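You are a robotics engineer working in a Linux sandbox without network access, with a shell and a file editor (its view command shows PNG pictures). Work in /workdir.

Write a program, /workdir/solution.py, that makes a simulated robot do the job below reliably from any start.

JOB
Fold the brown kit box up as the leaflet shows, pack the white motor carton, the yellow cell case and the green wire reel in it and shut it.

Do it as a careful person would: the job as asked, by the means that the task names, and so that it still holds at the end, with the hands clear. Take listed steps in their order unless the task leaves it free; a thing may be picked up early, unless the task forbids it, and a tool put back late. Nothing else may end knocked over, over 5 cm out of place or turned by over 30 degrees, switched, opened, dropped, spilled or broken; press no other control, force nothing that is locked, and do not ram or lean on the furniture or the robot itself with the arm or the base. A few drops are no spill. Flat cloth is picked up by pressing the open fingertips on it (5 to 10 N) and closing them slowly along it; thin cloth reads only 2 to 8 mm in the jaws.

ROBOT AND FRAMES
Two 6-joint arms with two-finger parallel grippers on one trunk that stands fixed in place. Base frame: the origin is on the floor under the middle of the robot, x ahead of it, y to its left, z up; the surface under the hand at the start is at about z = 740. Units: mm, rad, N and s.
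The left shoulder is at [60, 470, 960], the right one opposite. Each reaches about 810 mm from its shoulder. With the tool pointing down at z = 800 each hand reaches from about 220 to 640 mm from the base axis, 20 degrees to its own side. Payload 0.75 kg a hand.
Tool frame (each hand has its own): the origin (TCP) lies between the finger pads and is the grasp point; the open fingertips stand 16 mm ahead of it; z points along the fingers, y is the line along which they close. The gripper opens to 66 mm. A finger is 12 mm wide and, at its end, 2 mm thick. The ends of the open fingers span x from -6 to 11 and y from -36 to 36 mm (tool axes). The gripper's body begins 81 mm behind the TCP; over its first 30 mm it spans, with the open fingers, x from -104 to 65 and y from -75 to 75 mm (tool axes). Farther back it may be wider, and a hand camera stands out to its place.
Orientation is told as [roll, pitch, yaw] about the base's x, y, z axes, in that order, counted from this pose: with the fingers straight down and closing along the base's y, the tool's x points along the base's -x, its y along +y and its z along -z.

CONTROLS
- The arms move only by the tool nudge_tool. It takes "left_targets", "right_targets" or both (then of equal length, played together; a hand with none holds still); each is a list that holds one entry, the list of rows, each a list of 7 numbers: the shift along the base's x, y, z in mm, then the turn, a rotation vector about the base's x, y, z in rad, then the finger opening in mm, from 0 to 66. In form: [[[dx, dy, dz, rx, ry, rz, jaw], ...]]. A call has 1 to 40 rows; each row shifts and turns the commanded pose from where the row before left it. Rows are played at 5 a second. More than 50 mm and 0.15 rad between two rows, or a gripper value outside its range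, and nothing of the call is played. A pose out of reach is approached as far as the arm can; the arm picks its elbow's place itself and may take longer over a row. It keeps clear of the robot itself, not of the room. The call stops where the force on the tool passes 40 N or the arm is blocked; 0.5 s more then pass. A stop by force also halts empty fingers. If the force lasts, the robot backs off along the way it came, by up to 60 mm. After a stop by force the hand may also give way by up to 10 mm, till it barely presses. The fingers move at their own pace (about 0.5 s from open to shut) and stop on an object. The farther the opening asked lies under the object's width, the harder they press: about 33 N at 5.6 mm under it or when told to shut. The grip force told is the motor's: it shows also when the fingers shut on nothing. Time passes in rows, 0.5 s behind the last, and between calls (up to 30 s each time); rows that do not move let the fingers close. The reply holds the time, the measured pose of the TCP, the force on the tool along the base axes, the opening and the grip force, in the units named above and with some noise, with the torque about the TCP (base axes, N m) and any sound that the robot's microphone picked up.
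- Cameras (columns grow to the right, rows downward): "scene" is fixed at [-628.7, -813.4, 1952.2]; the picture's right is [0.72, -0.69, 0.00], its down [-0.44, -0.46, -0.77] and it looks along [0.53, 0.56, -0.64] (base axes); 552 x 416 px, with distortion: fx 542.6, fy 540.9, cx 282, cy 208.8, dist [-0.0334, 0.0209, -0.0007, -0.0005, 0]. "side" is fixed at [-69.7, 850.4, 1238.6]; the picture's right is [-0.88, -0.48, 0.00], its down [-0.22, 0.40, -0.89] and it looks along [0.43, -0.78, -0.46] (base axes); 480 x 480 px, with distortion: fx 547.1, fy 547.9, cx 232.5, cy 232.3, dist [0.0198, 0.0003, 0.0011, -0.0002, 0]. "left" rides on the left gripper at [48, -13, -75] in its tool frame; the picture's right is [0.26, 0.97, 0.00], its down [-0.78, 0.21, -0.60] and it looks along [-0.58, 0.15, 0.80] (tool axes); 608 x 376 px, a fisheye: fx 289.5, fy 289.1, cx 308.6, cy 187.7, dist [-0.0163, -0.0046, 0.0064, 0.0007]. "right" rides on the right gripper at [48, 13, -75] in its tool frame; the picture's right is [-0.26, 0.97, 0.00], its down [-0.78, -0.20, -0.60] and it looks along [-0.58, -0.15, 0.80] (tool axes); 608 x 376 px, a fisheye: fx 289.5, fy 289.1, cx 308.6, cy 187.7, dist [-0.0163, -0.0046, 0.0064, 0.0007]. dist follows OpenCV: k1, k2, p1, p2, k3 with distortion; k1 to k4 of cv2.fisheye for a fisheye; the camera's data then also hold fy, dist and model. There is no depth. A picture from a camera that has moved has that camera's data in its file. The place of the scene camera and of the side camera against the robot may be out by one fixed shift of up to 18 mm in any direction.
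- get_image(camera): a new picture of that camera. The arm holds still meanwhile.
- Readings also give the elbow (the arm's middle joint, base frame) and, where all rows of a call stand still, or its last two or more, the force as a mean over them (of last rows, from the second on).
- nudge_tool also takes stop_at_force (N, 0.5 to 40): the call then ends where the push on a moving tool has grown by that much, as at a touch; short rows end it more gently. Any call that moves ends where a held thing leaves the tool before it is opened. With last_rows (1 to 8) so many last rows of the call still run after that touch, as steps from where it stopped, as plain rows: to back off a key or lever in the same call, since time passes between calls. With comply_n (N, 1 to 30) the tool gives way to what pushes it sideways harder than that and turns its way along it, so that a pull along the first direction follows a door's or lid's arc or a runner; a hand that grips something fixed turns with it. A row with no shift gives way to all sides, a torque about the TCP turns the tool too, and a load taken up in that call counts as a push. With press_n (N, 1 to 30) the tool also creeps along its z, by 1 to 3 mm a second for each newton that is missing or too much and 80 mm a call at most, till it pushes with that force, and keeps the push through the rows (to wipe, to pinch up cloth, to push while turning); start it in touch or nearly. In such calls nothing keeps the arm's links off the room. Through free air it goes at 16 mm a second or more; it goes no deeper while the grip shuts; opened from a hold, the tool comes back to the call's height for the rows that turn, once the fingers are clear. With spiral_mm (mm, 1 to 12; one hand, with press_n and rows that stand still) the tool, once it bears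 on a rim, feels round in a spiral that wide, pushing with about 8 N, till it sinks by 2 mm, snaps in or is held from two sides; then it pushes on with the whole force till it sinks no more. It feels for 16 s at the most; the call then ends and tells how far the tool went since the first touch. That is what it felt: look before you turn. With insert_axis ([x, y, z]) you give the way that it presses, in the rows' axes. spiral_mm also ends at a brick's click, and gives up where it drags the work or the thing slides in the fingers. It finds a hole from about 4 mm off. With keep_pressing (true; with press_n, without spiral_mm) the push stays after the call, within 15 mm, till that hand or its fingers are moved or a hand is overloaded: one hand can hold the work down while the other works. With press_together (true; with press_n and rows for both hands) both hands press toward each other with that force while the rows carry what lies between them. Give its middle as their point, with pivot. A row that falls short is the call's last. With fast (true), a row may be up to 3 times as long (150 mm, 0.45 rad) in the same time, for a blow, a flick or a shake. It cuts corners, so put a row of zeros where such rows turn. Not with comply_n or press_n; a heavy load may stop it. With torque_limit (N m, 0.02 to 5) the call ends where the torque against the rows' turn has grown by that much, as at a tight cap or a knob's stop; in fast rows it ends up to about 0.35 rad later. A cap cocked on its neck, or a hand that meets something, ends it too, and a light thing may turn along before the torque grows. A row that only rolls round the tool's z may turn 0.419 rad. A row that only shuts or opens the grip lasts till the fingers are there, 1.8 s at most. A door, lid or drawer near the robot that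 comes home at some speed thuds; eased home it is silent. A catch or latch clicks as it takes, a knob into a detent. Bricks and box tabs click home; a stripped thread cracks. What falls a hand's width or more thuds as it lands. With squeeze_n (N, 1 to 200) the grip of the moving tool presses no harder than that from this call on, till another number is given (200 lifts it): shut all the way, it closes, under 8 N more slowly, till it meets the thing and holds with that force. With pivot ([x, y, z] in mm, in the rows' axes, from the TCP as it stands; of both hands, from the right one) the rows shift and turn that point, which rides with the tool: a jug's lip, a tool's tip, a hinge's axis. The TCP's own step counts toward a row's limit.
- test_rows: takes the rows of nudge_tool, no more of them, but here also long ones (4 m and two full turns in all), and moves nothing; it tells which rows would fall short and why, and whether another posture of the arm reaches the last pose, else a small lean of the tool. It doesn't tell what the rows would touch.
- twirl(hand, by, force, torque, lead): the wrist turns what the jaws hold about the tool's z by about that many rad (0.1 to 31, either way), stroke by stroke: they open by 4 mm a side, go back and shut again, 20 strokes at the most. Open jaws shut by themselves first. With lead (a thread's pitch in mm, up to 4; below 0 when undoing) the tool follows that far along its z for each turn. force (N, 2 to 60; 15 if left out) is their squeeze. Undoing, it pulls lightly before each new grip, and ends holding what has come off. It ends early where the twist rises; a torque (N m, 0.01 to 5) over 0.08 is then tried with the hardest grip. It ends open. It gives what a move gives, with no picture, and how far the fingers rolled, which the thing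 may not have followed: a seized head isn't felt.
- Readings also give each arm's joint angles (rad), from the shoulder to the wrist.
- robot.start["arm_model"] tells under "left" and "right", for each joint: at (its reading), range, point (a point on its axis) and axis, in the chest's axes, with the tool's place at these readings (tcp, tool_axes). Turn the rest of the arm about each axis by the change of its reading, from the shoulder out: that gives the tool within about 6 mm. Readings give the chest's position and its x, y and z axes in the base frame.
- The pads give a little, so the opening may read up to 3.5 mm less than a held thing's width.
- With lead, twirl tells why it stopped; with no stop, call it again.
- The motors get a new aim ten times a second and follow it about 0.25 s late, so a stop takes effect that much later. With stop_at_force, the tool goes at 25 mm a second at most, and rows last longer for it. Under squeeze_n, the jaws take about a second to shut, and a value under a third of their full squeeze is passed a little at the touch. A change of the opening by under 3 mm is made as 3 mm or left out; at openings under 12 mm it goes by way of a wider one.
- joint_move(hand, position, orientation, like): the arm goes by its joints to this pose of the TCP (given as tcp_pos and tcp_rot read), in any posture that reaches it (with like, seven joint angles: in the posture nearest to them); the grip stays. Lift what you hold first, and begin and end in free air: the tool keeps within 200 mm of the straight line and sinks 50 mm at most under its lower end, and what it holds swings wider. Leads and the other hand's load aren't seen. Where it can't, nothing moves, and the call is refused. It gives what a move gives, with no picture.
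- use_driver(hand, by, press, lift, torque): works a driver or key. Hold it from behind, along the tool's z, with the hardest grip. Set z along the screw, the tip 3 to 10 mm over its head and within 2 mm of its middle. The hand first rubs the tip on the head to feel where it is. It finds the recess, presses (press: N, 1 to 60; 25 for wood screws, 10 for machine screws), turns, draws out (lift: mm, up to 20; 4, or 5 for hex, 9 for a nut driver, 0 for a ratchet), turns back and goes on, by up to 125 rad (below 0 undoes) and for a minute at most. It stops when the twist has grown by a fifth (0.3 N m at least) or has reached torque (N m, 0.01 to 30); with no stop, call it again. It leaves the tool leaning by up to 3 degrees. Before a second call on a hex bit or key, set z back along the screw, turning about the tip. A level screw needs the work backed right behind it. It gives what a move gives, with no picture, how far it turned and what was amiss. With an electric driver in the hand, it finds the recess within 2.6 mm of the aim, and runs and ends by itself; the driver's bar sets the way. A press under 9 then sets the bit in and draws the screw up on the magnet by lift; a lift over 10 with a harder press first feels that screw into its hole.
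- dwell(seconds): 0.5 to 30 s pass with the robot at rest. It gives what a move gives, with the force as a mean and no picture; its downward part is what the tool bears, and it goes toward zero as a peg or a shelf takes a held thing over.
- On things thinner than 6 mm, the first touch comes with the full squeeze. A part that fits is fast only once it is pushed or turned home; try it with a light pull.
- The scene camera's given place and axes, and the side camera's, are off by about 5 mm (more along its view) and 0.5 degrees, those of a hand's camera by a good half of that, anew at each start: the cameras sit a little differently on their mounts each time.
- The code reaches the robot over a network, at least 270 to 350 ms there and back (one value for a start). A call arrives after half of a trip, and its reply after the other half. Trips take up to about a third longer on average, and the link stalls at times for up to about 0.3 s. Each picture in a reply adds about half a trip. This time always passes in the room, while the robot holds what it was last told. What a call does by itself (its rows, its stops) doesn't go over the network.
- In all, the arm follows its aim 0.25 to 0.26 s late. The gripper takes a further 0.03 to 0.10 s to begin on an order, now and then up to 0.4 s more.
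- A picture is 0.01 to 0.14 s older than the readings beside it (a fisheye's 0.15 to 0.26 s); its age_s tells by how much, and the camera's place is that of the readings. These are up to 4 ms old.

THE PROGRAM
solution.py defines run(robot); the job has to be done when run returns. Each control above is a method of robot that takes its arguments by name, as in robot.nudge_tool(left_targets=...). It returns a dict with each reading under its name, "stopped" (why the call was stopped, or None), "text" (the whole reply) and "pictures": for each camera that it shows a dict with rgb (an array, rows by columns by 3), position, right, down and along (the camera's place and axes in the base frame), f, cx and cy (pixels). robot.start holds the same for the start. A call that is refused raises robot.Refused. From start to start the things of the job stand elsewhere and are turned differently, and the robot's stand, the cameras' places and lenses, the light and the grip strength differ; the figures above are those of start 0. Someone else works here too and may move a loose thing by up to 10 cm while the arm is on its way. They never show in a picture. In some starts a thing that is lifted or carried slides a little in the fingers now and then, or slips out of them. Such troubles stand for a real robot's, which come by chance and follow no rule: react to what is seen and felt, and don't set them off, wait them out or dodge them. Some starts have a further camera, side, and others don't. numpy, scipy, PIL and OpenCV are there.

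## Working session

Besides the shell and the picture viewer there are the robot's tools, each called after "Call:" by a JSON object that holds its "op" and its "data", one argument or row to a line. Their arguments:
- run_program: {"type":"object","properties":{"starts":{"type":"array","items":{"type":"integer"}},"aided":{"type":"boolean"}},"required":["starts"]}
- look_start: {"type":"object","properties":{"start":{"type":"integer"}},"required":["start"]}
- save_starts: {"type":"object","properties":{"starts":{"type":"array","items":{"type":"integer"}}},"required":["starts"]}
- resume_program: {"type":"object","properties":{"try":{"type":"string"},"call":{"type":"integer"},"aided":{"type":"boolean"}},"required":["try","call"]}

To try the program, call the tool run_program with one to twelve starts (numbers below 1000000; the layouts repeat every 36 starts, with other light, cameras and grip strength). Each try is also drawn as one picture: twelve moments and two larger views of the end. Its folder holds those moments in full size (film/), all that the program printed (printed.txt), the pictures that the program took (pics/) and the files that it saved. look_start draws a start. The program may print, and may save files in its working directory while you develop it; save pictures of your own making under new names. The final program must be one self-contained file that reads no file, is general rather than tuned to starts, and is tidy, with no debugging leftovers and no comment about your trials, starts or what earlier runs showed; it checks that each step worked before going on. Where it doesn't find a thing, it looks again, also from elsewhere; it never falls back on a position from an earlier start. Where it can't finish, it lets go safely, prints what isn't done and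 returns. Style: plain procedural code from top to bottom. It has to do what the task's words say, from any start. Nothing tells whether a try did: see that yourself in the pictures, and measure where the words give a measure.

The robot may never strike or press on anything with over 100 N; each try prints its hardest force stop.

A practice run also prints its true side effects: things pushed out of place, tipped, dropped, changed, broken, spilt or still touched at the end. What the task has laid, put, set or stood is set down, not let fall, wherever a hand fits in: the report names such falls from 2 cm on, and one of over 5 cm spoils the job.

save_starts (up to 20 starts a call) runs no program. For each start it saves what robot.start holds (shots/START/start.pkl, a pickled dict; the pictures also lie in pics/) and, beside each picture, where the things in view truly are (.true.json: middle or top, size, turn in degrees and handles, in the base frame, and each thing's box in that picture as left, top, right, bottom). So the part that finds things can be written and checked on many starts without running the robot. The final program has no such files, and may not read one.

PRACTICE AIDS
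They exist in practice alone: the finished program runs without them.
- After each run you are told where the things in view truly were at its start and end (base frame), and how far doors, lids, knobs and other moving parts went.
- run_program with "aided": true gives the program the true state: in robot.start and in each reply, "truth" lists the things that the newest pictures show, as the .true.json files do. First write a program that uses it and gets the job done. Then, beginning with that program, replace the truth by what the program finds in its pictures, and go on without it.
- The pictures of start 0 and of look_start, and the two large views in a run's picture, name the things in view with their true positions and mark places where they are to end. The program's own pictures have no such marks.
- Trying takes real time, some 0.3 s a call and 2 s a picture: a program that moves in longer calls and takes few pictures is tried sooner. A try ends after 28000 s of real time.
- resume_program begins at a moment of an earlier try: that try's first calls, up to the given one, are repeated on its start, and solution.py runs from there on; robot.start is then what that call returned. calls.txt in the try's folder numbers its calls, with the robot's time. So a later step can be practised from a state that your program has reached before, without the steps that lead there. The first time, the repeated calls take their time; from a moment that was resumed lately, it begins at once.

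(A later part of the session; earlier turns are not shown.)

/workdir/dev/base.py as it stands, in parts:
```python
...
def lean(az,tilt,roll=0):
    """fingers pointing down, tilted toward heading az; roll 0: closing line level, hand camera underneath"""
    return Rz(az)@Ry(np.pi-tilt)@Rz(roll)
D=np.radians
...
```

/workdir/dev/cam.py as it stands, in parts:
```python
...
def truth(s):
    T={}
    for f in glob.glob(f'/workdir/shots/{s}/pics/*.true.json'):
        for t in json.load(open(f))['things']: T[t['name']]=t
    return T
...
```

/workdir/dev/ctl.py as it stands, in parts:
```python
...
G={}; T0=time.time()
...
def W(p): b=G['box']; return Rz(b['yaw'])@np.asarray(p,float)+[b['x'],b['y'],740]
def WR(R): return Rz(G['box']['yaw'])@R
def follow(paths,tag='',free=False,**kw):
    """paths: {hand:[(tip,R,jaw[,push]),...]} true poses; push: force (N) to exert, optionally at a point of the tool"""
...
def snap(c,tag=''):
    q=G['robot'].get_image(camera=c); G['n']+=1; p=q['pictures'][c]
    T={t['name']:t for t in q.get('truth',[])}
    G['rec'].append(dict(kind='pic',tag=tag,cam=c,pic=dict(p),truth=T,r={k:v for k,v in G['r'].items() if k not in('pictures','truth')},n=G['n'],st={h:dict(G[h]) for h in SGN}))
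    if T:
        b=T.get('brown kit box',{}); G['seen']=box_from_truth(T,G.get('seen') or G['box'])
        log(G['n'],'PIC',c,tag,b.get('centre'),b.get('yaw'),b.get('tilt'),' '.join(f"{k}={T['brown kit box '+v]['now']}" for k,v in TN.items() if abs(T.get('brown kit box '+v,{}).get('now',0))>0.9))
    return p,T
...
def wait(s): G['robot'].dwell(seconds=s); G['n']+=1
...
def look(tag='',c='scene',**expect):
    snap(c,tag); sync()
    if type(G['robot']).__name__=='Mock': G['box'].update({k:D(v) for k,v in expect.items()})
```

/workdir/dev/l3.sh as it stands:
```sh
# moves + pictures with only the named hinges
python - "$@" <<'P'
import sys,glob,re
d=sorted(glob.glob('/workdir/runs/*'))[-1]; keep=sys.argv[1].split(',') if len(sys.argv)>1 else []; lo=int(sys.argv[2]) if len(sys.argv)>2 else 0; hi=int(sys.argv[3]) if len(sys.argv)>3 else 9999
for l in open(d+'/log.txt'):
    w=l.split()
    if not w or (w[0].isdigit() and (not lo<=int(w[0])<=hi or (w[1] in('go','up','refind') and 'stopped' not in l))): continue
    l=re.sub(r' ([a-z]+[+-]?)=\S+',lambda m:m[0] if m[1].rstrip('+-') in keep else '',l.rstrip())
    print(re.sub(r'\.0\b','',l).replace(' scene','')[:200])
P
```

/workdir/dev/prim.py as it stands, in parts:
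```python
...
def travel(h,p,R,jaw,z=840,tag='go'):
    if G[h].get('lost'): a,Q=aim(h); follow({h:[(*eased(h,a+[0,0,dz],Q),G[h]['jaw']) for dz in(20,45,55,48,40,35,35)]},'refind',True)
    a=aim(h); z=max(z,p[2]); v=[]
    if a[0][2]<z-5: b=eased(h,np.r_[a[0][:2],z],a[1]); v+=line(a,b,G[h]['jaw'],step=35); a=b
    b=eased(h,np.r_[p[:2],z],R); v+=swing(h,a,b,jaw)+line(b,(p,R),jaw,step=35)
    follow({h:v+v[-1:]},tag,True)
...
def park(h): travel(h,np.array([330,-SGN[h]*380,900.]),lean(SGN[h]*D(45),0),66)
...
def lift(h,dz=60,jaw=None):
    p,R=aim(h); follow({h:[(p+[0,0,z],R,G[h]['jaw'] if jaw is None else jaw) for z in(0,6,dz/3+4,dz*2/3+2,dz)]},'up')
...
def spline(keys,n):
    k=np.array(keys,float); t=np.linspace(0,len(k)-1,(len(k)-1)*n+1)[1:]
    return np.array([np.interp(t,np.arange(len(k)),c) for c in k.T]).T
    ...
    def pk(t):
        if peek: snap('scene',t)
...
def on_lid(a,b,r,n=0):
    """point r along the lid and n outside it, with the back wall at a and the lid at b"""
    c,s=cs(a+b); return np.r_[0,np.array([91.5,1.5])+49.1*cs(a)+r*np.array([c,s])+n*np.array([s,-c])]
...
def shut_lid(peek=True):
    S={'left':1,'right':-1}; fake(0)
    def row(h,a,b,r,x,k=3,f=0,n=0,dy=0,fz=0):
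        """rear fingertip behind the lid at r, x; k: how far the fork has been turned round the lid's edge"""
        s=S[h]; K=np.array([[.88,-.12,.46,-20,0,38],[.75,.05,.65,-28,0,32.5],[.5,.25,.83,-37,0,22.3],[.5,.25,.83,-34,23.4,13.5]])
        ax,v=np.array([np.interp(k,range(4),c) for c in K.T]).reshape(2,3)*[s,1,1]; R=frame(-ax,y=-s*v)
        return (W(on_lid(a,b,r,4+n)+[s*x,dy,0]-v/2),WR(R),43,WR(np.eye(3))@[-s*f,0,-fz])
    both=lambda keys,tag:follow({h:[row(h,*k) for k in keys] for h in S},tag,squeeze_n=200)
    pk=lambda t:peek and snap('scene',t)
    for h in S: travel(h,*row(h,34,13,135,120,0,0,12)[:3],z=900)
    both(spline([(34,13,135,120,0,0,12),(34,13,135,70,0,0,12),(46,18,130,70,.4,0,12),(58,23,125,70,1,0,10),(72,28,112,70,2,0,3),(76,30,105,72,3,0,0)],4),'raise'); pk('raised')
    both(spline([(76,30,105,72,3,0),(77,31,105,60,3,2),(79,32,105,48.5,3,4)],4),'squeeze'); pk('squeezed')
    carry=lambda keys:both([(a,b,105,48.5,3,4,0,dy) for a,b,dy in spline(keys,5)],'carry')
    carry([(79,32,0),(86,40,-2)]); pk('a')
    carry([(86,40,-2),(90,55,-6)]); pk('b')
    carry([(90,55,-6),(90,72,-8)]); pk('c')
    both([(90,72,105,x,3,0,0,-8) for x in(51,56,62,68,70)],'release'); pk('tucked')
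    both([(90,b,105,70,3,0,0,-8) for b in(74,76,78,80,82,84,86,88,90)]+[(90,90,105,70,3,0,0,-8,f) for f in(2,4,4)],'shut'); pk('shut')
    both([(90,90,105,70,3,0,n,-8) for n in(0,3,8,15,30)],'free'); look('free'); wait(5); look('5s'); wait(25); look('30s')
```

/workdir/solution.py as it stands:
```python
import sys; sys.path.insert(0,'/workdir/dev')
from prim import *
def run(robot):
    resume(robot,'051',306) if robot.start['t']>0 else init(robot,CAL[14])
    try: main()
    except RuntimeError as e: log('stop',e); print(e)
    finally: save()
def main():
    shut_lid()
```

Call:
{"op": "resume_program", "data": {
  "try": "051_start14",
  "call": 306,
  "aided": true
}}

```text
start 14: the program ran to its end; ended at 898 s after 22 calls; force stops 0; side effects: none; picture: runs/054_start14/film.png
truly, at the start (base frame, mm): brown kit box middle [398.0, -18.0, 741.0], turned 173.0 degrees; white motor carton middle [512.0, 276.0, 755.0], turned -154.0 degrees; brown kit box inside top [398.0, -20.0, 743.0], turned 173.0 degrees; yellow cell case middle [334.0, -409.0, 751.0], turned -22.0 degrees; green wire reel middle [361.0, 366.0, 754.0], turned 20.0 degrees; brown kit box back wall middle [385.0, -133.0, 741.0], turned to -0.0 degrees (shut 90.0, open 0.0); brown kit box right back ear middle [274.0, -120.0, 741.0], turned to 0.0 degrees (shut 90.0, open 0.0); brown kit box right front ear middle [301.0, 111.0, 741.0], turned to -0.0 degrees (shut 90.0, open 0.0); brown kit box inner wall middle [418.0, 153.0, 741.0], turned to 0.0 degrees (shut 90.0, open 0.0); brown kit box wall top middle [415.0, 125.0, 741.0], turned to -0.0 degrees (shut 90.0, open 0.0); brown kit box front wall middle [411.0, 98.0, 741.0], turned to -0.0 degrees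 (shut 90.0, open 0.0); brown kit box lid middle [372.0, -244.0, 741.0], turned to 0.0 degrees (shut 90.0, open 0.0); brown kit box right lid wing middle [271.0, -235.0, 741.0], turned to 0.0 degrees (shut 90.0, open 0.0); brown kit box right side middle [288.0, -5.0, 741.0], turned to 0.0 degrees (shut 90.0, open 0.0); brown kit box left back ear middle [495.0, -146.0, 741.0], turned to 0.0 degrees (shut 90.0, open 0.0); brown kit box left lid wing middle [472.0, -259.0, 741.0], turned to 0.0 degrees (shut 90.0, open 0.0)
truly, at the end (base frame, mm): brown kit box middle [492.0, 13.0, 741.0], turned 89.0 degrees; white motor carton middle [515.0, 45.0, 758.0], turned 179.0 degrees; yellow cell case middle [334.0, -409.0, 751.0], turned -22.0 degrees; green wire reel middle [447.0, 14.0, 757.0], turned -12.0 degrees; brown kit box right lid wing middle [493.0, 96.0, 793.0], turned to 88.9 degrees (shut 90.0, open 0.0); brown kit box left lid wing middle [491.0, -69.0, 793.0], turned to 88.5 degrees (shut 90.0, open 0.0); brown kit box right side middle [493.0, 99.0, 766.0], turned to 91.0 degrees (shut 90.0, open 0.0); brown kit box left side middle [491.0, -73.0, 766.0], turned to 90.6 degrees (shut 90.0, open 0.0); brown kit box lid middle [484.0, 13.0, 811.0], turned to 76.6 degrees (shut 90.0, open 0.0); brown kit box right back ear middle [404.0, 73.0, 765.0], turned to 89.6 degrees (shut 90.0, open 0.0); brown kit box lid flap middle [572.0, 12.0, 811.0], turned to 94.2 degrees (shut 90.0, open 0.0); brown kit box left back ear middle [403.0, -44.0, 766.0], turned to 89.6 degrees (shut 90.0, open 0.0); brown kit box wall top middle [580.0, 12.0, 791.0], turned to 86.3 degrees (shut 90.0, open 0.0); brown kit box inner wall middle [577.0, 12.0, 767.0], turned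 to 92.8 degrees (shut 90.0, open 0.0); brown kit box back wall middle [400.0, 14.0, 766.0], turned to 89.9 degrees (shut 90.0, open 0.0); brown kit box front wall middle [584.0, 12.0, 766.0], turned to 89.4 degrees (shut 90.0, open 0.0)
truly, parts that move: brown kit box back wall turns from 90 (shut) to 0 (open) degrees: -0 at the start, -0 to 90.5 on the way, 89.9 at the end; brown kit box right back ear turns from 90 (shut) to 0 (open) degrees: 0 at the start, 0 to 97.5 on the way, 89.6 at the end; brown kit box right front ear turns from 90 (shut) to 0 (open) degrees: -0 at the start, -0 to -0 on the way, -0 at the end; brown kit box inner wall turns from 90 (shut) to 0 (open) degrees: 0 at the start, 0 to 92.8 on the way, 92.8 at the end; brown kit box wall top turns from 90 (shut) to 0 (open) degrees: -0 at the start, -0 to 86.6 on the way, 86.3 at the end; brown kit box front wall turns from 90 (shut) to 0 (open) degrees: -0 at the start, -0 to 89.4 on the way, 89.4 at the end; brown kit box lid turns from 90 (shut) to 0 (open) degrees: 0 at the start, 0 to 76.6 on the way, 76.6 at the end; brown kit box right lid wing turns from 90 (shut) to 0 (open) degrees: 0 at the start, 0 to 106.7 on the way, 88.9 at the end
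```

```bash
cd /workdir; sh dev/l3.sh back,lid,wing,flap
```

```text
309 raise l [91.5 66.3 140.6] d[2.5 -0.3 -3.8] r[0.5 -0.7 0.4] F[6 6 -0] g42.9 | r [-88.6 64.1 145.6] d[0.4 -2.5 1.2] r[-0.1 -0.1 -0.2] F[-6 6 1] g42.9
310 PIC raised [453, 11, 741] 90 0 wing+=55 wing-=53.1 back=77.9 lid=29.6 flap=94.4
311 squeeze l [65.3 55.1 140.3] d[-0.2 -0.2 -2.1] r[0.4 -0.6 0] F[7 3 1] g43.3 | r [-63.7 54.1 144.7] d[1.8 -1.1 2.2] r[-0.3 -0.3 -0.4] F[-8 7 1] g43.3
312 PIC squeezed [456, 12, 741] 90 0 wing+=98 wing-=99.5 back=81.1 lid=29.8 flap=94.4
313 carry l [64.1 23.9 129.9] d[-1.4 1.2 -1.1] r[0.3 -0.3 -0.2] F[8 8 1] g43.3 | r [-63.4 22 134.1] d[2.1 -0.7 3.1] r[-0.3 -0.4 -0.2] F[-8 8 -0] g43.3
314 PIC a [466, 12, 741] 90 0 wing+=101.5 wing-=101.9 back=90 lid=30.4 flap=94.4
315 carry l [64.1 -9.7 107.8] d[-1.4 0.2 0.5] r[0.1 -0.2 -0] F[8 8 2] g43.3 | r [-62.4 -10.7 111] d[3.1 -0.8 3.6] r[-0.3 -0.2 -0.3] F[-7 8 1] g43.3
316 PIC b [480, 13, 741] 89 0 wing+=104.7 wing-=103.3 back=90.5 lid=45.2 flap=94.4
317 carry l [63.3 -28.5 83.7] d[-2.2 -1.7 3.6] r[0.2 0.1 0.3] F[8 7 4] g43.7 | r [-63.5 -27.5 84.2] d[2 -0.7 4.1] r[-0.2 -0.4 -0.5] F[-9 9 4] g43.7
318 PIC c [483, 12, 741] 89 0 wing+=106.7 wing-=104.5 back=90.5 lid=62.9 flap=94.4
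319 release l [87.6 -29 82.8] d[0.6 -2.2 2.7] r[-0.3 -0.1 -0.1] F[-6 -7 -3] g42.9 | r [-88.1 -29.4 83.9] d[-1.1 -2.6 3.8] r[-0.6 -0.1 -0.1] F[7 -8 -3] g42.9
320 PIC tucked [484, 14, 741] 89 0 wing+=89.1 wing-=88.7 back=90.5 lid=63.9 flap=94.4
321 shut l [87.8 -43.1 65.2] d[0.8 -9.9 17.3] r[-1.4 0.9 0.1] F[12 10 21] g43.3 | r [-89.2 -43.6 65.6] d[-2.2 -10.4 17.7] r[-1.7 -1 -0.4] F[-9 7 20] g43.3
322 PIC shut [491, 13, 741] 89 0 wing+=88.9 wing-=88.5 lid=75.7 flap=95
323 free l [91 -37.4 77.9] d[4 -4.2 0.1] r[0.1 -0.5 0.1] F[1 1 -4] g42.6 | r [-92.4 -39.8 80.5] d[-5.4 -6.6 2.7] r[-0.7 0.1 -0.8] F[0 1 -4] g42.9
324 PIC free [492, 13, 741] 89 0 wing+=88.9 wing-=88.5 back=89.9 lid=76.6 flap=94.2
326 PIC 5s [492, 13, 741] 89 0 wing+=88.9 wing-=88.5 back=89.9 lid=76.6 flap=94.2
328 PIC 30s [492, 13, 741] 89 0 wing+=88.9 wing-=88.5 back=89.9 lid=76.6 flap=94.2
wall 28
```

```bash
cd /workdir
python - <<'P'
s=open('dev/prim.py').read()
a=s.index("    both(spline([(76,30,105,72,3,0)")
s=s[:a]+'''    both(spline([(76,30,105,72,3,0),(77,31,105,61,3,2),(78,32,105,50,3,4)],4),'squeeze'); pk('squeezed')
    rear=lambda a,b:100-27*np.sin(D(a+b-120))
    carry=lambda keys:both([(a,b,rear(a,b),50,3,4) for a,b in spline(keys,4)],'carry')
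    carry([(78,32),(83,40),(87,50)]); pk('b')
    carry([(87,50),(90,62),(91,72)]); pk('c')
    both([(91,72,rear(91,72),x,3,0,n) for x,n in((52,0),(57,0),(63,0),(68,1),(70,4),(75,12),(85,30),(95,55))],'release'); park('right'); look('tucked',back=90,lid=70)
    tuck(np.degrees(G['box']['lid']))
def tuck(b0):
    h='left'; R=lean(D(180),D(42))
    def row(b,out=0,n=0,f=0):
        """near fingertip on the lid, far pad on the flap"""
        edge=on_lid(90,b,173); y=edge[1]-1.5-out; z=edge[2]-(64.5-out)/np.tan(D(b))+4.8+n
        return (W([42,y+33,z]),WR(R),66,WR(np.eye(3))@[0,0,-f])
    travel(h,*row(b0,22,35)[:3],z=900)
    follow({h:[row(b0,*k) for k in spline([(22,35),(20,3),(5,3),(-3,2)],3)]+[row(73,-3,0,2)]*2},'tuck'); snap('scene','tuck')
    follow({h:[row(b,-3,0,2) for b in(74,75,76,77,78,79,80)]},'tuck'); snap('scene','80')
    follow({h:[row(b,o,0,3) for b,o in((82,0),(84,3),(86,4),(88,4),(90,4))]+[row(90,4,0,f) for f in(5,7,7)]},'shut'); snap('scene','shut')
    lift(h,70); look('free'); wait(25); look('25s')
'''
open('dev/prim.py','w').write(s)
P
python dev/mock.py 14 051 306
```

```text
ok 24 calls 28.400000000000002
```

Call:
{"op": "resume_program", "data": {
  "try": "051_start14",
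  "call": 306,
  "aided": true
}}

```text
start 14: the program ran to its end; ended at 903 s after 24 calls; force stops 0; side effects: none; picture: runs/055_start14/film.png
truly, at the start (base frame, mm): brown kit box middle [398.0, -18.0, 741.0], turned 173.0 degrees; white motor carton middle [512.0, 276.0, 755.0], turned -154.0 degrees; brown kit box inside top [398.0, -20.0, 743.0], turned 173.0 degrees; yellow cell case middle [334.0, -409.0, 751.0], turned -22.0 degrees; green wire reel middle [361.0, 366.0, 754.0], turned 20.0 degrees; brown kit box back wall middle [385.0, -133.0, 741.0], turned to -0.0 degrees (shut 90.0, open 0.0); brown kit box right back ear middle [274.0, -120.0, 741.0], turned to 0.0 degrees (shut 90.0, open 0.0); brown kit box right front ear middle [301.0, 111.0, 741.0], turned to -0.0 degrees (shut 90.0, open 0.0); brown kit box inner wall middle [418.0, 153.0, 741.0], turned to 0.0 degrees (shut 90.0, open 0.0); brown kit box wall top middle [415.0, 125.0, 741.0], turned to -0.0 degrees (shut 90.0, open 0.0); brown kit box front wall middle [411.0, 98.0, 741.0], turned to -0.0 degrees (shut 90.0, open 0.0); brown kit box lid middle [372.0, -244.0, 741.0], turned to 0.0 degrees (shut 90.0, open 0.0); brown kit box right lid wing middle [271.0, -235.0, 741.0], turned to 0.0 degrees (shut 90.0, open 0.0); brown kit box right side middle [288.0, -5.0, 741.0], turned to 0.0 degrees (shut 90.0, open 0.0); brown kit box left back ear middle [495.0, -146.0, 741.0], turned to 0.0 degrees (shut 90.0, open 0.0); brown kit box left lid wing middle [472.0, -259.0, 741.0], turned to 0.0 degrees (shut 90.0, open 0.0)
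truly, at the end (base frame, mm): brown kit box middle [457.0, 13.0, 741.0], turned 89.0 degrees; white motor carton middle [479.0, 45.0, 758.0], turned 179.0 degrees; yellow cell case middle [334.0, -409.0, 751.0], turned -22.0 degrees; green wire reel middle [414.0, 15.0, 757.0], turned -12.0 degrees; brown kit box wall top middle [545.0, 11.0, 791.0], turned to 86.3 degrees (shut 90.0, open 0.0); brown kit box lid middle [452.0, 13.0, 790.0], turned to 89.5 degrees (shut 90.0, open 0.0); brown kit box lid flap middle [536.0, 11.0, 771.0], turned to 99.1 degrees (shut 90.0, open 0.0); brown kit box right lid wing middle [457.0, 96.0, 771.0], turned to 88.1 degrees (shut 90.0, open 0.0); brown kit box inner wall middle [542.0, 11.0, 767.0], turned to 92.8 degrees (shut 90.0, open 0.0); brown kit box front wall middle [549.0, 11.0, 766.0], turned to 89.4 degrees (shut 90.0, open 0.0); brown kit box right side middle [459.0, 99.0, 766.0], turned to 91.0 degrees (shut 90.0, open 0.0); brown kit box left lid wing middle [454.0, -70.0, 771.0], turned to 88.0 degrees (shut 90.0, open 0.0); brown kit box right back ear middle [370.0, 73.0, 765.0], turned to 90.0 degrees (shut 90.0, open 0.0); brown kit box left side middle [455.0, -73.0, 766.0], turned to 90.6 degrees (shut 90.0, open 0.0); brown kit box back wall middle [366.0, 15.0, 766.0], turned to 90.5 degrees (shut 90.0, open 0.0); brown kit box left back ear middle [368.0, -44.0, 766.0], turned to 90.0 degrees (shut 90.0, open 0.0)
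truly, parts that move: brown kit box back wall turns from 90 (shut) to 0 (open) degrees: -0 at the start, -0 to 90.5 on the way, 90.5 at the end; brown kit box right back ear turns from 90 (shut) to 0 (open) degrees: 0 at the start, 0 to 90 on the way, 90 at the end; brown kit box right front ear turns from 90 (shut) to 0 (open) degrees: -0 at the start, -0 to -0 on the way, -0 at the end; brown kit box inner wall turns from 90 (shut) to 0 (open) degrees: 0 at the start, 0 to 92.8 on the way, 92.8 at the end; brown kit box wall top turns from 90 (shut) to 0 (open) degrees: -0 at the start, -0 to 86.4 on the way, 86.3 at the end; brown kit box front wall turns from 90 (shut) to 0 (open) degrees: -0 at the start, -0 to 89.4 on the way, 89.4 at the end; brown kit box lid turns from 90 (shut) to 0 (open) degrees: 0 at the start, 0 to 89.5 on the way, 89.5 at the end; brown kit box right lid wing turns from 90 (shut) to 0 (open) degrees: 0 at the start, 0 to 103.5 on the way, 88.1 at the end
```

```bash
cd /workdir; sh dev/l3.sh back,lid,wing,flap
```

```text
309 raise l [92.3 64.8 141.9] d[3.3 -1.8 -2.6] r[0.2 -0.6 0.1] F[5 7 0] g42.9 | r [-89 63.3 145.4] d[0 -3.3 0.9] r[-0.5 0.1 -0.2] F[-5 8 1] g42.9
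310 PIC raised [454, 11, 741] 90 0 wing+=54.9 wing-=53.4 back=77.9 lid=29.7 flap=94.4
311 squeeze l [67.4 56.5 140.6] d[0.4 -1.3 -2.2] r[0.4 -0.6 -0] F[10 6 -0] g43.3 | r [-65.3 56.5 144.4] d[1.7 -1.4 1.6] r[-0.1 -0 -0.7] F[-10 6 1] g43.3
312 PIC squeezed [455, 10, 741] 90 0 wing+=88.1 wing-=100 back=80.1 lid=30 flap=94.4
313 carry l [65 16.4 112.2] d[-2 -1.3 2.7] r[-0.2 -0.2 0.3] F[7 8 4] g41.4 | r [-64.7 16.2 112.9] d[2.3 -1.5 3.3] r[-0.6 -0.7 -0.3] F[-7 5 1] g43.3
314 PIC b [456, 12, 741] 89 0 wing+=101 wing-=98 back=90.5 lid=43.1 flap=94.4
315 carry l [65.2 -2.7 76.7] d[-1.8 -4.8 5.1] r[-0.3 0.6 0.9] F[8 5 7] g41.8 | r [-64.8 0.3 75.8] d[2.2 -1.8 4.3] r[-0.1 -0.6 -0.6] F[-8 6 3] g44.1
316 PIC c [456, 12, 741] 89 0 wing+=103.5 wing-=100.8 back=88.8 lid=70.3 flap=94.4
317 release l [114.9 15.7 123.3] d[2.9 -2.5 -0.8] r[-0.4 -0.3 0] F[-5 -6 -3] g44.1 | r [-111.1 16 127.7] d[0.9 -2.2 3.6] r[-0.4 0.1 -0.6] F[5 -7 -3] g42.9
319 PIC tucked [455, 13, 741] 89 0 wing+=89.1 wing-=88.7 back=89.4 lid=71.8 flap=94.4
321 tuck l [43 -42.1 86.7] d[1 -2.7 1.3] r[-0.4 0.1 -0] F[5 6 5] g65.7
322 PIC tuck [455, 13, 741] 89 0 wing+=89.1 wing-=88.7 back=88.1 lid=75.1 flap=100.9
323 tuck l [43 -46.3 72.5] d[1 -1.9 -1.1] r[-0.2 0 -0.1] F[6 9 4] g66.1
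324 PIC 80 [455, 13, 741] 89 0 wing+=88.7 wing-=88.4 back=89.3 lid=81.4 flap=99.3
325 shut l [41.3 -55.2 55.1] d[-0.7 -1.2 -0.3] r[-0.7 0 -0.9] F[3 6 11] g65.7
326 PIC shut [457, 13, 741] 89 0 wing+=88.1 wing-=88 back=90.5 lid=89.5 flap=99.1
328 PIC free [457, 13, 741] 89 0 wing+=88.1 wing-=88 back=90.5 lid=89.5 flap=99.1
330 PIC 25s [457, 13, 741] 89 0 wing+=88.1 wing-=88 back=90.5 lid=89.5 flap=99.1
wall 32
```

```bash
cd /workdir
cp dev/prim.py dev/prim_055.py; cat dev/layouts.py; python dev/layouts.py; python - <<'P'
import sys; sys.path.insert(0,'dev')
import cam,numpy as np
for s in range(36):
    T=cam.truth(s); g=lambda k:(f"({T[k]['centre'][0]:.0f},{T[k]['centre'][1]:.0f},{T[k]['yaw']:.0f})" if k in T else '-')
    print(s,*[g(k) for k in('brown kit box','white motor carton','green wire reel','yellow cell case','box leaflet')],[k for k in T if not k.startswith(('brown','white motor','green wire','yellow cell','box leaflet'))])
P
```

```text
import sys; sys.path.insert(0,'/workdir/dev')
from boxm import *; import cam
ims=[]; res=5.
for s in range(36):
    st=cam.start(s); im=cam.topdown(st['pictures']['scene'],50,850,-700,700,res=res)[:,:,::-1].copy(); T=cam.truth(s)
    px=lambda x,y:(int((700-y)/res),int((850-x)/res))
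    cv2.rectangle(im,px(536,281),px(264,-269),(0,255,255),1)
    for n,c in(('white motor carton',(255,0,0)),('yellow cell case',(0,0,255)),('green wire reel',(0,255,0))):
        if n in T: cv2.circle(im,px(*T[n]['centre'][:2]),8,c,1)
    cv2.putText(im,str(s),(2,12),0,.45,(255,255,255),1); ims.append(im)
cv2.imwrite('/workdir/m.png',np.vstack([np.hstack(ims[i:i+6]) for i in range(0,36,6)]))
0 (279,133,180) (361,479,-155) (394,368,-99) (301,-301,-146) - []
1 (446,82,168) (637,466,142) (513,460,64) (535,-374,-113) - []
2 (444,108,154) (338,338,-93) (618,366,153) (401,-481,-117) - []
3 (480,70,148) (461,416,-14) (447,294,146) (417,-436,-123) - []
4 (450,220,176) (589,501,64) (413,469,18) (436,-302,157) - []
5 (467,64,0) (645,442,177) (476,453,57) (516,-276,-17) - []
6 (385,111,150) (320,371,-158) (443,453,-102) (301,-320,-92) - []
7 (472,63,149) (691,274,-141) (371,304,-40) (391,-355,157) - []
8 (441,72,174) (570,294,59) (534,426,-53) (561,-455,-21) - []
9 (359,115,-153) (347,408,122) (508,380,45) (433,-281,0) - []
10 (461,8,154) (537,289,47) (292,293,-179) (412,-428,173) - []
11 (456,160,179) (634,448,-137) (503,499,-91) (437,-360,-99) - []
12 (484,14,177) (549,335,42) (350,328,-59) (427,-408,103) - []
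13 (424,-4,172) (397,407,-170) (285,298,-109) (402,-403,171) - []
14 (398,-18,173) (512,276,-154) (361,366,20) (334,-409,-22) - []
15 (447,88,151) (394,409,170) (368,298,-73) (354,-367,-137) - []
16 (477,26,-178) (307,267,98) (425,259,21) (329,-467,97) - []
17 (399,87,161) (550,373,-135) (351,408,50) (480,-291,-75) - []
18 (417,59,147) (590,256,127) (323,306,72) (433,-475,100) - []
19 (347,132,-177) (327,372,163) (347,499,62) (319,-289,30) - []
20 (470,195,156) (656,337,106) (365,370,-65) (459,-307,-147) - []
21 (381,94,-173) (355,332,76) (327,449,-23) (362,-436,-22) - []
22 (459,155,-173) (367,404,84) (454,404,111) (476,-411,143) - []
23 (421,124,159) (525,350,141) (289,405,58) (407,-469,-96) - []
24 (381,131,-165) (327,343,-169) (436,473,-85) (473,-378,140) - []
25 (409,84,158) (381,368,160) (600,307,99) (359,-373,38) - []
26 (414,55,166) (483,337,172) (366,291,-172) (324,-419,-168) - []
27 (463,95,161) (363,372,-31) (522,422,-39) (537,-413,-107) - []
28 (487,108,-174) (480,397,179) (377,510,-12) (549,-291,93) - []
29 (417,89,173) (519,348,30) (314,385,-99) (530,-331,33) - []
30 (390,44,36) (285,465,108) (511,374,61) (504,-372,-100) - []
31 (478,182,170) (304,385,124) (394,448,-178) (337,-300,-7) - []
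32 (326,74,-168) (499,311,-75) (309,411,113) (384,-451,110) - []
33 (442,103,144) (517,388,-101) (378,453,160) (461,-284,27) - []
34 (378,143,150) (511,390,-3) (368,364,170) (418,-418,-4) - []
35 (448,-92,25) (588,508,-163) (360,354,59) (533,-349,58) - []
```

```bash
cd /workdir; ls dev; wc -l dev/*.py; cat dev/base.py dev/ctl.py
```

```text
__pycache__
base.py
boxm.py
cam.py
coll.py
ctl.py
e1.py
e2.py
flatfit.py
l2.sh
l3.sh
layouts.py
lg.py
mock.py
prim.py
prim_055.py
prim_old.py
rob.py
sheet.py
   55 dev/base.py
   58 dev/boxm.py
   30 dev/cam.py
   21 dev/coll.py
  112 dev/ctl.py
   22 dev/e1.py
   11 dev/e2.py
   57 dev/flatfit.py
   11 dev/layouts.py
    4 dev/lg.py
   40 dev/mock.py
  207 dev/prim.py
  207 dev/prim_055.py
  112 dev/prim_old.py
   44 dev/rob.py
   14 dev/sheet.py
 1005 total
import numpy as np, cv2, time, os, sys, pickle
from scipy.spatial.transform import Rotation as Rot
np.set_printoptions(precision=2,suppress=True,linewidth=160)
R0=np.diag([-1.,1.,-1.])
def rpy2R(r): return Rot.from_euler('xyz',r).as_matrix()@R0
def R2rpy(R): return Rot.from_matrix(R@R0).as_euler('xyz')
def unit(v): v=np.asarray(v,float); return v/np.linalg.norm(v)
def frame(z,y=None,x=None):
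    z=unit(z)
    if y is not None:
        y=np.asarray(y,float); y=unit(y-z*(y@z)); x=np.cross(y,z)
    else:
        x=np.asarray(x,float); x=unit(x-z*(x@z)); y=np.cross(z,x)
    return np.column_stack([x,y,z])
def pose(r,h): return np.array(r[h+'_tcp_pos'],float),rpy2R(r[h+'_tcp_rot'])
def rows_to(p0,Ra,p1,Rb,jaw,step=30,rstep=0.12,n=None):
    d=np.asarray(p1,float)-p0; w=Rot.from_matrix(Rb@Ra.T).as_rotvec()
    n=n or max(1,int(np.ceil(max(np.linalg.norm(d)/step,np.linalg.norm(w)/rstep))))
    return [[*map(float,d/n),*map(float,w/n),float(jaw)] for _ in range(n)]
SGN={'left':-1,'right':1}
QLO=np.array([-3.05433,-1.81514,0.03491,-3.05433,-1.8326,-3.05433]); QHI=np.array([3.05433,1.22173,3.10669,3.05433,2.19911,3.05433])
def Rx(a): c,s=np.cos(a),np.sin(a); return np.array([[1,0,0],[0,c,-s],[0,s,c]])
def Ry(a): c,s=np.cos(a),np.sin(a); return np.array([[c,0,s],[0,1,0],[-s,0,c]])
def Rz(a): c,s=np.cos(a),np.sin(a); return np.array([[c,-s,0],[s,c,0],[0,0,1]])
def shoulder(h): return np.array([60.,-470.*SGN[h],960.])
def fk(h,q,full=False):
    s=SGN[h]; A=Rz(s*q[0]); B=A@Ry(q[1]); C=B@Ry(q[2]); D=C@Rz(s*q[3]); E=D@Ry(q[4]); F=E@Rz(s*q[5])
    S=shoulder(h); e=S+B@[60,0,300]; w=e+C@[0,0,300]; p=w+F@[0,0,199.7]
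    if full: return p,F,[S,S,e,w,w,w],[s*A[:,2],A[:,1],A[:,1],s*C[:,2],D[:,1],s*F[:,2]]
    return p,F
def ik(h,p,R,like=None):
    s=SGN[h]; w=np.asarray(p,float)-199.7*R[:,2]-shoulder(h)
    q1=np.arctan2(w[1],w[0]); rho=np.hypot(w[0],w[1]); d=np.linalg.norm(w); a=np.hypot(60,300)
    c=(d*d+a*a-300**2)/(2*d*a); c2=(d*d-a*a-300**2)/(2*a*300)
    if abs(c)>1 or abs(c2)>1: return None
    off=np.arctan2(60,300); q2=np.arctan2(rho,w[2])-np.arccos(c)-off; q3=np.arccos(c2)+off
    M=(Rz(q1)@Ry(q2+q3)).T@R
    q5=np.arccos(np.clip(M[2,2],-1,1)); q4=np.arctan2(M[1,2],M[0,2]); q6=np.arctan2(M[2,1],-M[2,0])
    q=np.array([s*q1,q2,q3,s*q4,q5,s*q6])
    if like is not None:
        wr=lambda x:(x+np.pi)%(2*np.pi)-np.pi
        alt=np.array([q[0],q2,q3,wr(q[3]+np.pi),-q5,wr(q[5]+np.pi)])
        if np.abs(alt-like).sum()<np.abs(q-like).sum(): q=alt
    return q
def qof(r,h): return np.delete(np.array(r[h+'_joint angles'],float),2)
def lean(az,tilt,roll=0):
    """fingers pointing down, tilted toward heading az; roll 0: closing line level, hand camera underneath"""
    return Rz(az)@Ry(np.pi-tilt)@Rz(roll)
D=np.radians
def jac(h,q):
    p,R,P,A=fk(h,q,True)
    return np.array([np.r_[np.cross(a,(p-o)/1000),a] for o,a in zip(P,A)]).T
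def grav(h,q):
    p,R,P,A=fk(h,q,True); c=[(P[1]+P[2])/2,(P[2]+P[3])/2,P[3]+R[:,2]*110-R[:,0]*12]; m=[.8,.9,1.1]; first=[1,2,5]
    return np.array([sum(np.cross(c[k]-P[j],[0,0,-9.81*m[k]])@A[j]/1000 for k in range(3) if j<=first[k]) for j in range(6)])
from boxm import *
G={}; T0=time.time()
BAND=np.array([3,23,9,1.5,5,3.5])/1000; SAG=np.array([0,3.1,1.0,10,6,5])/1000
STIFF=np.array([130,200,600,36,100,25.])
FIRM=.8
TIP=np.array([3.,0,16])
CAL={14:{'left':[-8.4,12.1,-21.6,1.4,40.9,-37.4],'right':[-5.6,14.6,-22.1,-20.5,41.1,63.6]}}
def log(*a):
    with open('log.txt','a') as f: print(*a,file=f)
def f1(v,n=1): return '['+' '.join(f'{a:.{n}f}' for a in v)+']'
def init(robot,cal=None):
    r=robot.start; G.update(robot=robot,r=r,rec=[],n=0,box={})
    for h in SGN:
        p,R=pose(r,h); q=qof(r,h); cmd=(p+[0,0,8.4],R@Rot.from_rotvec([-.017*SGN[h],-.015,0]).as_matrix())
        G[h]=dict(cmd=cmd,q=q,e=q-ik(h,*cmd,like=q),mid=np.zeros(6),jaw=float(np.clip(r[h+'_finger_gap'],0,66)),off=np.array(cal[h])/1000 if cal else np.zeros(6),way=np.zeros(6),push=np.zeros(6))
    if 'truth' in r: G['box']=box_from_truth({t['name']:t for t in r['truth']})
def save(): log('wall',round(time.time()-T0)); pickle.dump(G['rec'],open('rec.pkl','wb'))
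def qread(h):
    q0=qof(G['r'],h); q=ik(h,*pose(G['r'],h),like=q0); return q0 if q is None or abs(q0[4])<.15 else q
def tip(h,q=None):
    p,R=fk(h,(qread(h) if q is None else q)+G[h]['off']); return p+R@TIP,R
def aim(h): return tip(h,G[h]['q'])
def inbox(p): b=G['box']; return Rz(b['yaw']).T@(p-[b['x'],b['y'],740])
def W(p): b=G['box']; return Rz(b['yaw'])@np.asarray(p,float)+[b['x'],b['y'],740]
def WR(R): return Rz(G['box']['yaw'])@R
def follow(paths,tag='',free=False,**kw):
    """paths: {hand:[(tip,R,jaw[,push]),...]} true poses; push: force (N) to exert, optionally at a point of the tool"""
    n=max(len(v) for v in paths.values()); rows={}
    for h,v in paths.items():
        A=G[h]; rows[h]=[]
        for row in (v+[v[-1]]*n)[:n]:
            p,R,j=row[:3]; push=np.asarray(row[3],float) if len(row)>3 else np.zeros(3)
            q=ik(h,p-R@TIP,R,like=A['q']+A['off'])
            if q is None: raise RuntimeError(f'{tag}: {h} cannot reach {p}')
            if ((q-A['off']<QLO+.01)|(q-A['off']>QHI-.03)).any(): raise RuntimeError(f'{tag}: {h} joint limit {q} at {p}')
            q=q-A['off']; at=R@(row[4] if len(row)>4 else TIP)/1000; J=jac(h,q+A['off']); wrench=lambda f:J.T@np.r_[f,np.cross(at,f)]
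            dq=q-A['q']+.25*wrench(push-A.get('f',0))/STIFF; A['f']=push
            w=np.clip(np.abs(dq)/.0015,0,1); A['way']=(1-w)*A['way']+w*np.sign(dq); A['q']=q
            if push[2]<-9: push=push+[0,0,FIRM*min(0,A['way'][1])*STIFF[1]*BAND[1]/np.hypot(*(p-shoulder(h))[:2])*1000]
            tau=wrench(push)
            qc=q-(A['mid']+SAG*grav(h,q)-BAND*A['way'])+tau/STIFF; pc,Rc=fk(h,qc); p0,Ra=A['cmd']
            d=pc-p0; d*=min(1,49/(np.linalg.norm(d)+1e-9)); w=Rot.from_matrix(Rc@Ra.T).as_rotvec(); w*=min(1,.148/(np.linalg.norm(w)+1e-9))
            rows[h].append([*map(float,d),*map(float,w),float(j)]); A['cmd']=(p0+d,Rot.from_rotvec(w).as_matrix()@Ra); A['jaw']=j; A['last']=row
    before={h:qread(h) for h in paths}
    for k in range(0,n,40):
        r=G['r']=G['robot'].nudge_tool(**{h+'_targets':[v[k:k+40]] for h,v in rows.items()},**kw); G['n']+=1
        if 'out of reach' in r['text']: r['stopped']='short'
        if r['stopped']: break
    out=[]
    for h in paths:
        A=G[h]; q=qread(h); p,R=tip(h); a,Ra=aim(h); B=Rz(G['box'].get('yaw',0)).T; A['err']=q-A['q']
        if free and not r['stopped'] and A.pop('lost',0): A['cmd']=(A['cmd'][0]+p-a,R@Ra.T@A['cmd'][1])
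        elif free and not r['stopped']: A['mid']=A['mid']+.8*np.clip(A['err'],-.008,.008)*(np.abs(A['way'])>.9)*(np.abs(q-before[h])>.001)
        out.append(f"{h[0]} {f1(inbox(p))} d{f1(B@(p-a))} r{f1(np.degrees(B@Rot.from_matrix(R@Ra.T).as_rotvec()))} F{f1(B@r[h+'_force'],0)} g{r[h+'_finger_gap']}")
    if r['stopped']:
        for h in SGN: A=G[h]; q=qread(h); A['cmd']=fk(h,q-A['mid']-SAG*grav(h,q)); A['q']=q; A['lost']=True
    extra=[l for l in r['text'].split('\n') if l and not l.startswith(('t:','left_','right_','chest','left joints','right joints','stop'))]
    log(G['n'],tag,' | '.join(out),(r['stopped'] or '')[:70],extra or '')
    G['rec'].append(dict(kind='move',tag=tag,r={k:v for k,v in r.items() if k not in('pictures','truth')},st={h:dict(G[h]) for h in SGN},n=G['n']))
    if r['stopped'] and 'left the tool' in r['stopped']:
        done=k+int(r['stopped'].split('row ')[1].split()[0])
        return follow({**{h:[G[h]['last']] for h in SGN if 'last' in G[h]},**{h:v[done:] or v[-1:] for h,v in paths.items()}},tag+'+',**kw)
    if r['stopped']: raise RuntimeError(r['stopped'][:60])
    return r
def line(a,b,jaw,step=30,rstep=0.1,n=None,push=(0,0,0)):
    d=np.asarray(b[0],float)-a[0]; w=Rot.from_matrix(b[1]@a[1].T).as_rotvec()
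    n=n or max(1,int(np.ceil(max(np.linalg.norm(d)/step,np.linalg.norm(w)/rstep))))
    return [(a[0]+d*i/n,Rot.from_rotvec(w*i/n).as_matrix()@a[1],jaw,push) for i in range(1,n+1)]
def go(h,p=None,R=None,jaw=None,tag='',step=30,hold=1,push=(0,0,0),free=False,**kw):
    a=aim(h); p=a[0] if p is None else np.array(p,float); R=a[1] if R is None else R
    jaw=G[h]['jaw'] if jaw is None else jaw; v=line(a,(p,R),jaw,step,push=push)
    return follow({h:v+v[-1:]*hold},tag,free,**kw)
def snap(c,tag=''):
    q=G['robot'].get_image(camera=c); G['n']+=1; p=q['pictures'][c]
    T={t['name']:t for t in q.get('truth',[])}
    G['rec'].append(dict(kind='pic',tag=tag,cam=c,pic=dict(p),truth=T,r={k:v for k,v in G['r'].items() if k not in('pictures','truth')},n=G['n'],st={h:dict(G[h]) for h in SGN}))
    if T:
        b=T.get('brown kit box',{}); G['seen']=box_from_truth(T,G.get('seen') or G['box'])
        log(G['n'],'PIC',c,tag,b.get('centre'),b.get('yaw'),b.get('tilt'),' '.join(f"{k}={T['brown kit box '+v]['now']}" for k,v in TN.items() if abs(T.get('brown kit box '+v,{}).get('now',0))>0.9))
    return p,T
def sync():
    if type(G['robot']).__name__!='Mock': G['box']=dict(G['seen'])
def raw(moves,tag='',**kw):
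    """moves: {hand:[(shift in box frame,jaw[,rotvec in box frame]),...]} plain rows, no compensation"""
    B=Rz(G['box']['yaw']); rows={}
    for h,v in moves.items():
        A=G[h]; rows[h]=[]
        for m in v:
            d=B@np.asarray(m[0],float); w=B@np.asarray(m[2] if len(m)>2 else (0,0,0),float); rows[h].append([*map(float,d),*map(float,w),float(m[1])]); A['jaw']=m[1]
            T=Rot.from_rotvec(w).as_matrix(); A['cmd']=(A['cmd'][0]+d,T@A['cmd'][1]); p,R=fk(h,A['q']); A['q']=ik(h,p+d,T@R,like=A['q'])
    r=G['r']=G['robot'].nudge_tool(**{h+'_targets':[v] for h,v in rows.items()},**kw); G['n']+=1; out=[]
    for h in moves:
        A=G[h]; p,R=tip(h); a,Ra=aim(h)
        if r['stopped']: A['cmd']=pose(r,h); A['q']=qread(h)
        out.append(f"{h[0]} {f1(inbox(p))} d{f1(B.T@(p-a))} r{f1(np.degrees(B.T@Rot.from_matrix(R@Ra.T).as_rotvec()))} F{f1(B.T@r[h+'_force'],0)} g{r[h+'_finger_gap']}/{r[h+'_gripper_force']}")
    extra=[l for l in r['text'].split('\n') if not l.startswith(('t:','left_','right_','chest','left joints','right joints','stop'))]
    log(G['n'],tag,' | '.join(out),r['stopped'] or '',extra or '')
    G['rec'].append(dict(kind='move',tag=tag,r={k:v for k,v in r.items() if k not in('pictures','truth')},st={h:dict(G[h]) for h in SGN},n=G['n']))
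    return r

def resume(robot,run,n):
    import glob
    rec=pickle.load(open(glob.glob(f'/workdir/runs/{run}*/rec.pkl')[0],'rb')); x=[x for x in rec if x['n']==n][-1]
    G.update(robot=robot,r=x['r'],rec=[],n=n,**{h:dict(x['st'][h]) for h in SGN}); G['box']={}
    for y in rec:
        if y['n']<=n and y['kind']=='pic' and y['truth']: G['box']=box_from_truth(y['truth'],G['box'])
    G['seen']=dict(G['box']); G['rec']=[y for y in rec if y['n']<=n and y['kind']=='pic'][-1:]
def wait(s): G['robot'].dwell(seconds=s); G['n']+=1
def gap(h): return float(np.clip(G['r'][h+'_finger_gap'],0,66))
def look(tag='',c='scene',**expect):
    snap(c,tag); sync()
    if type(G['robot']).__name__=='Mock': G['box'].update({k:D(v) for k,v in expect.items()})
```

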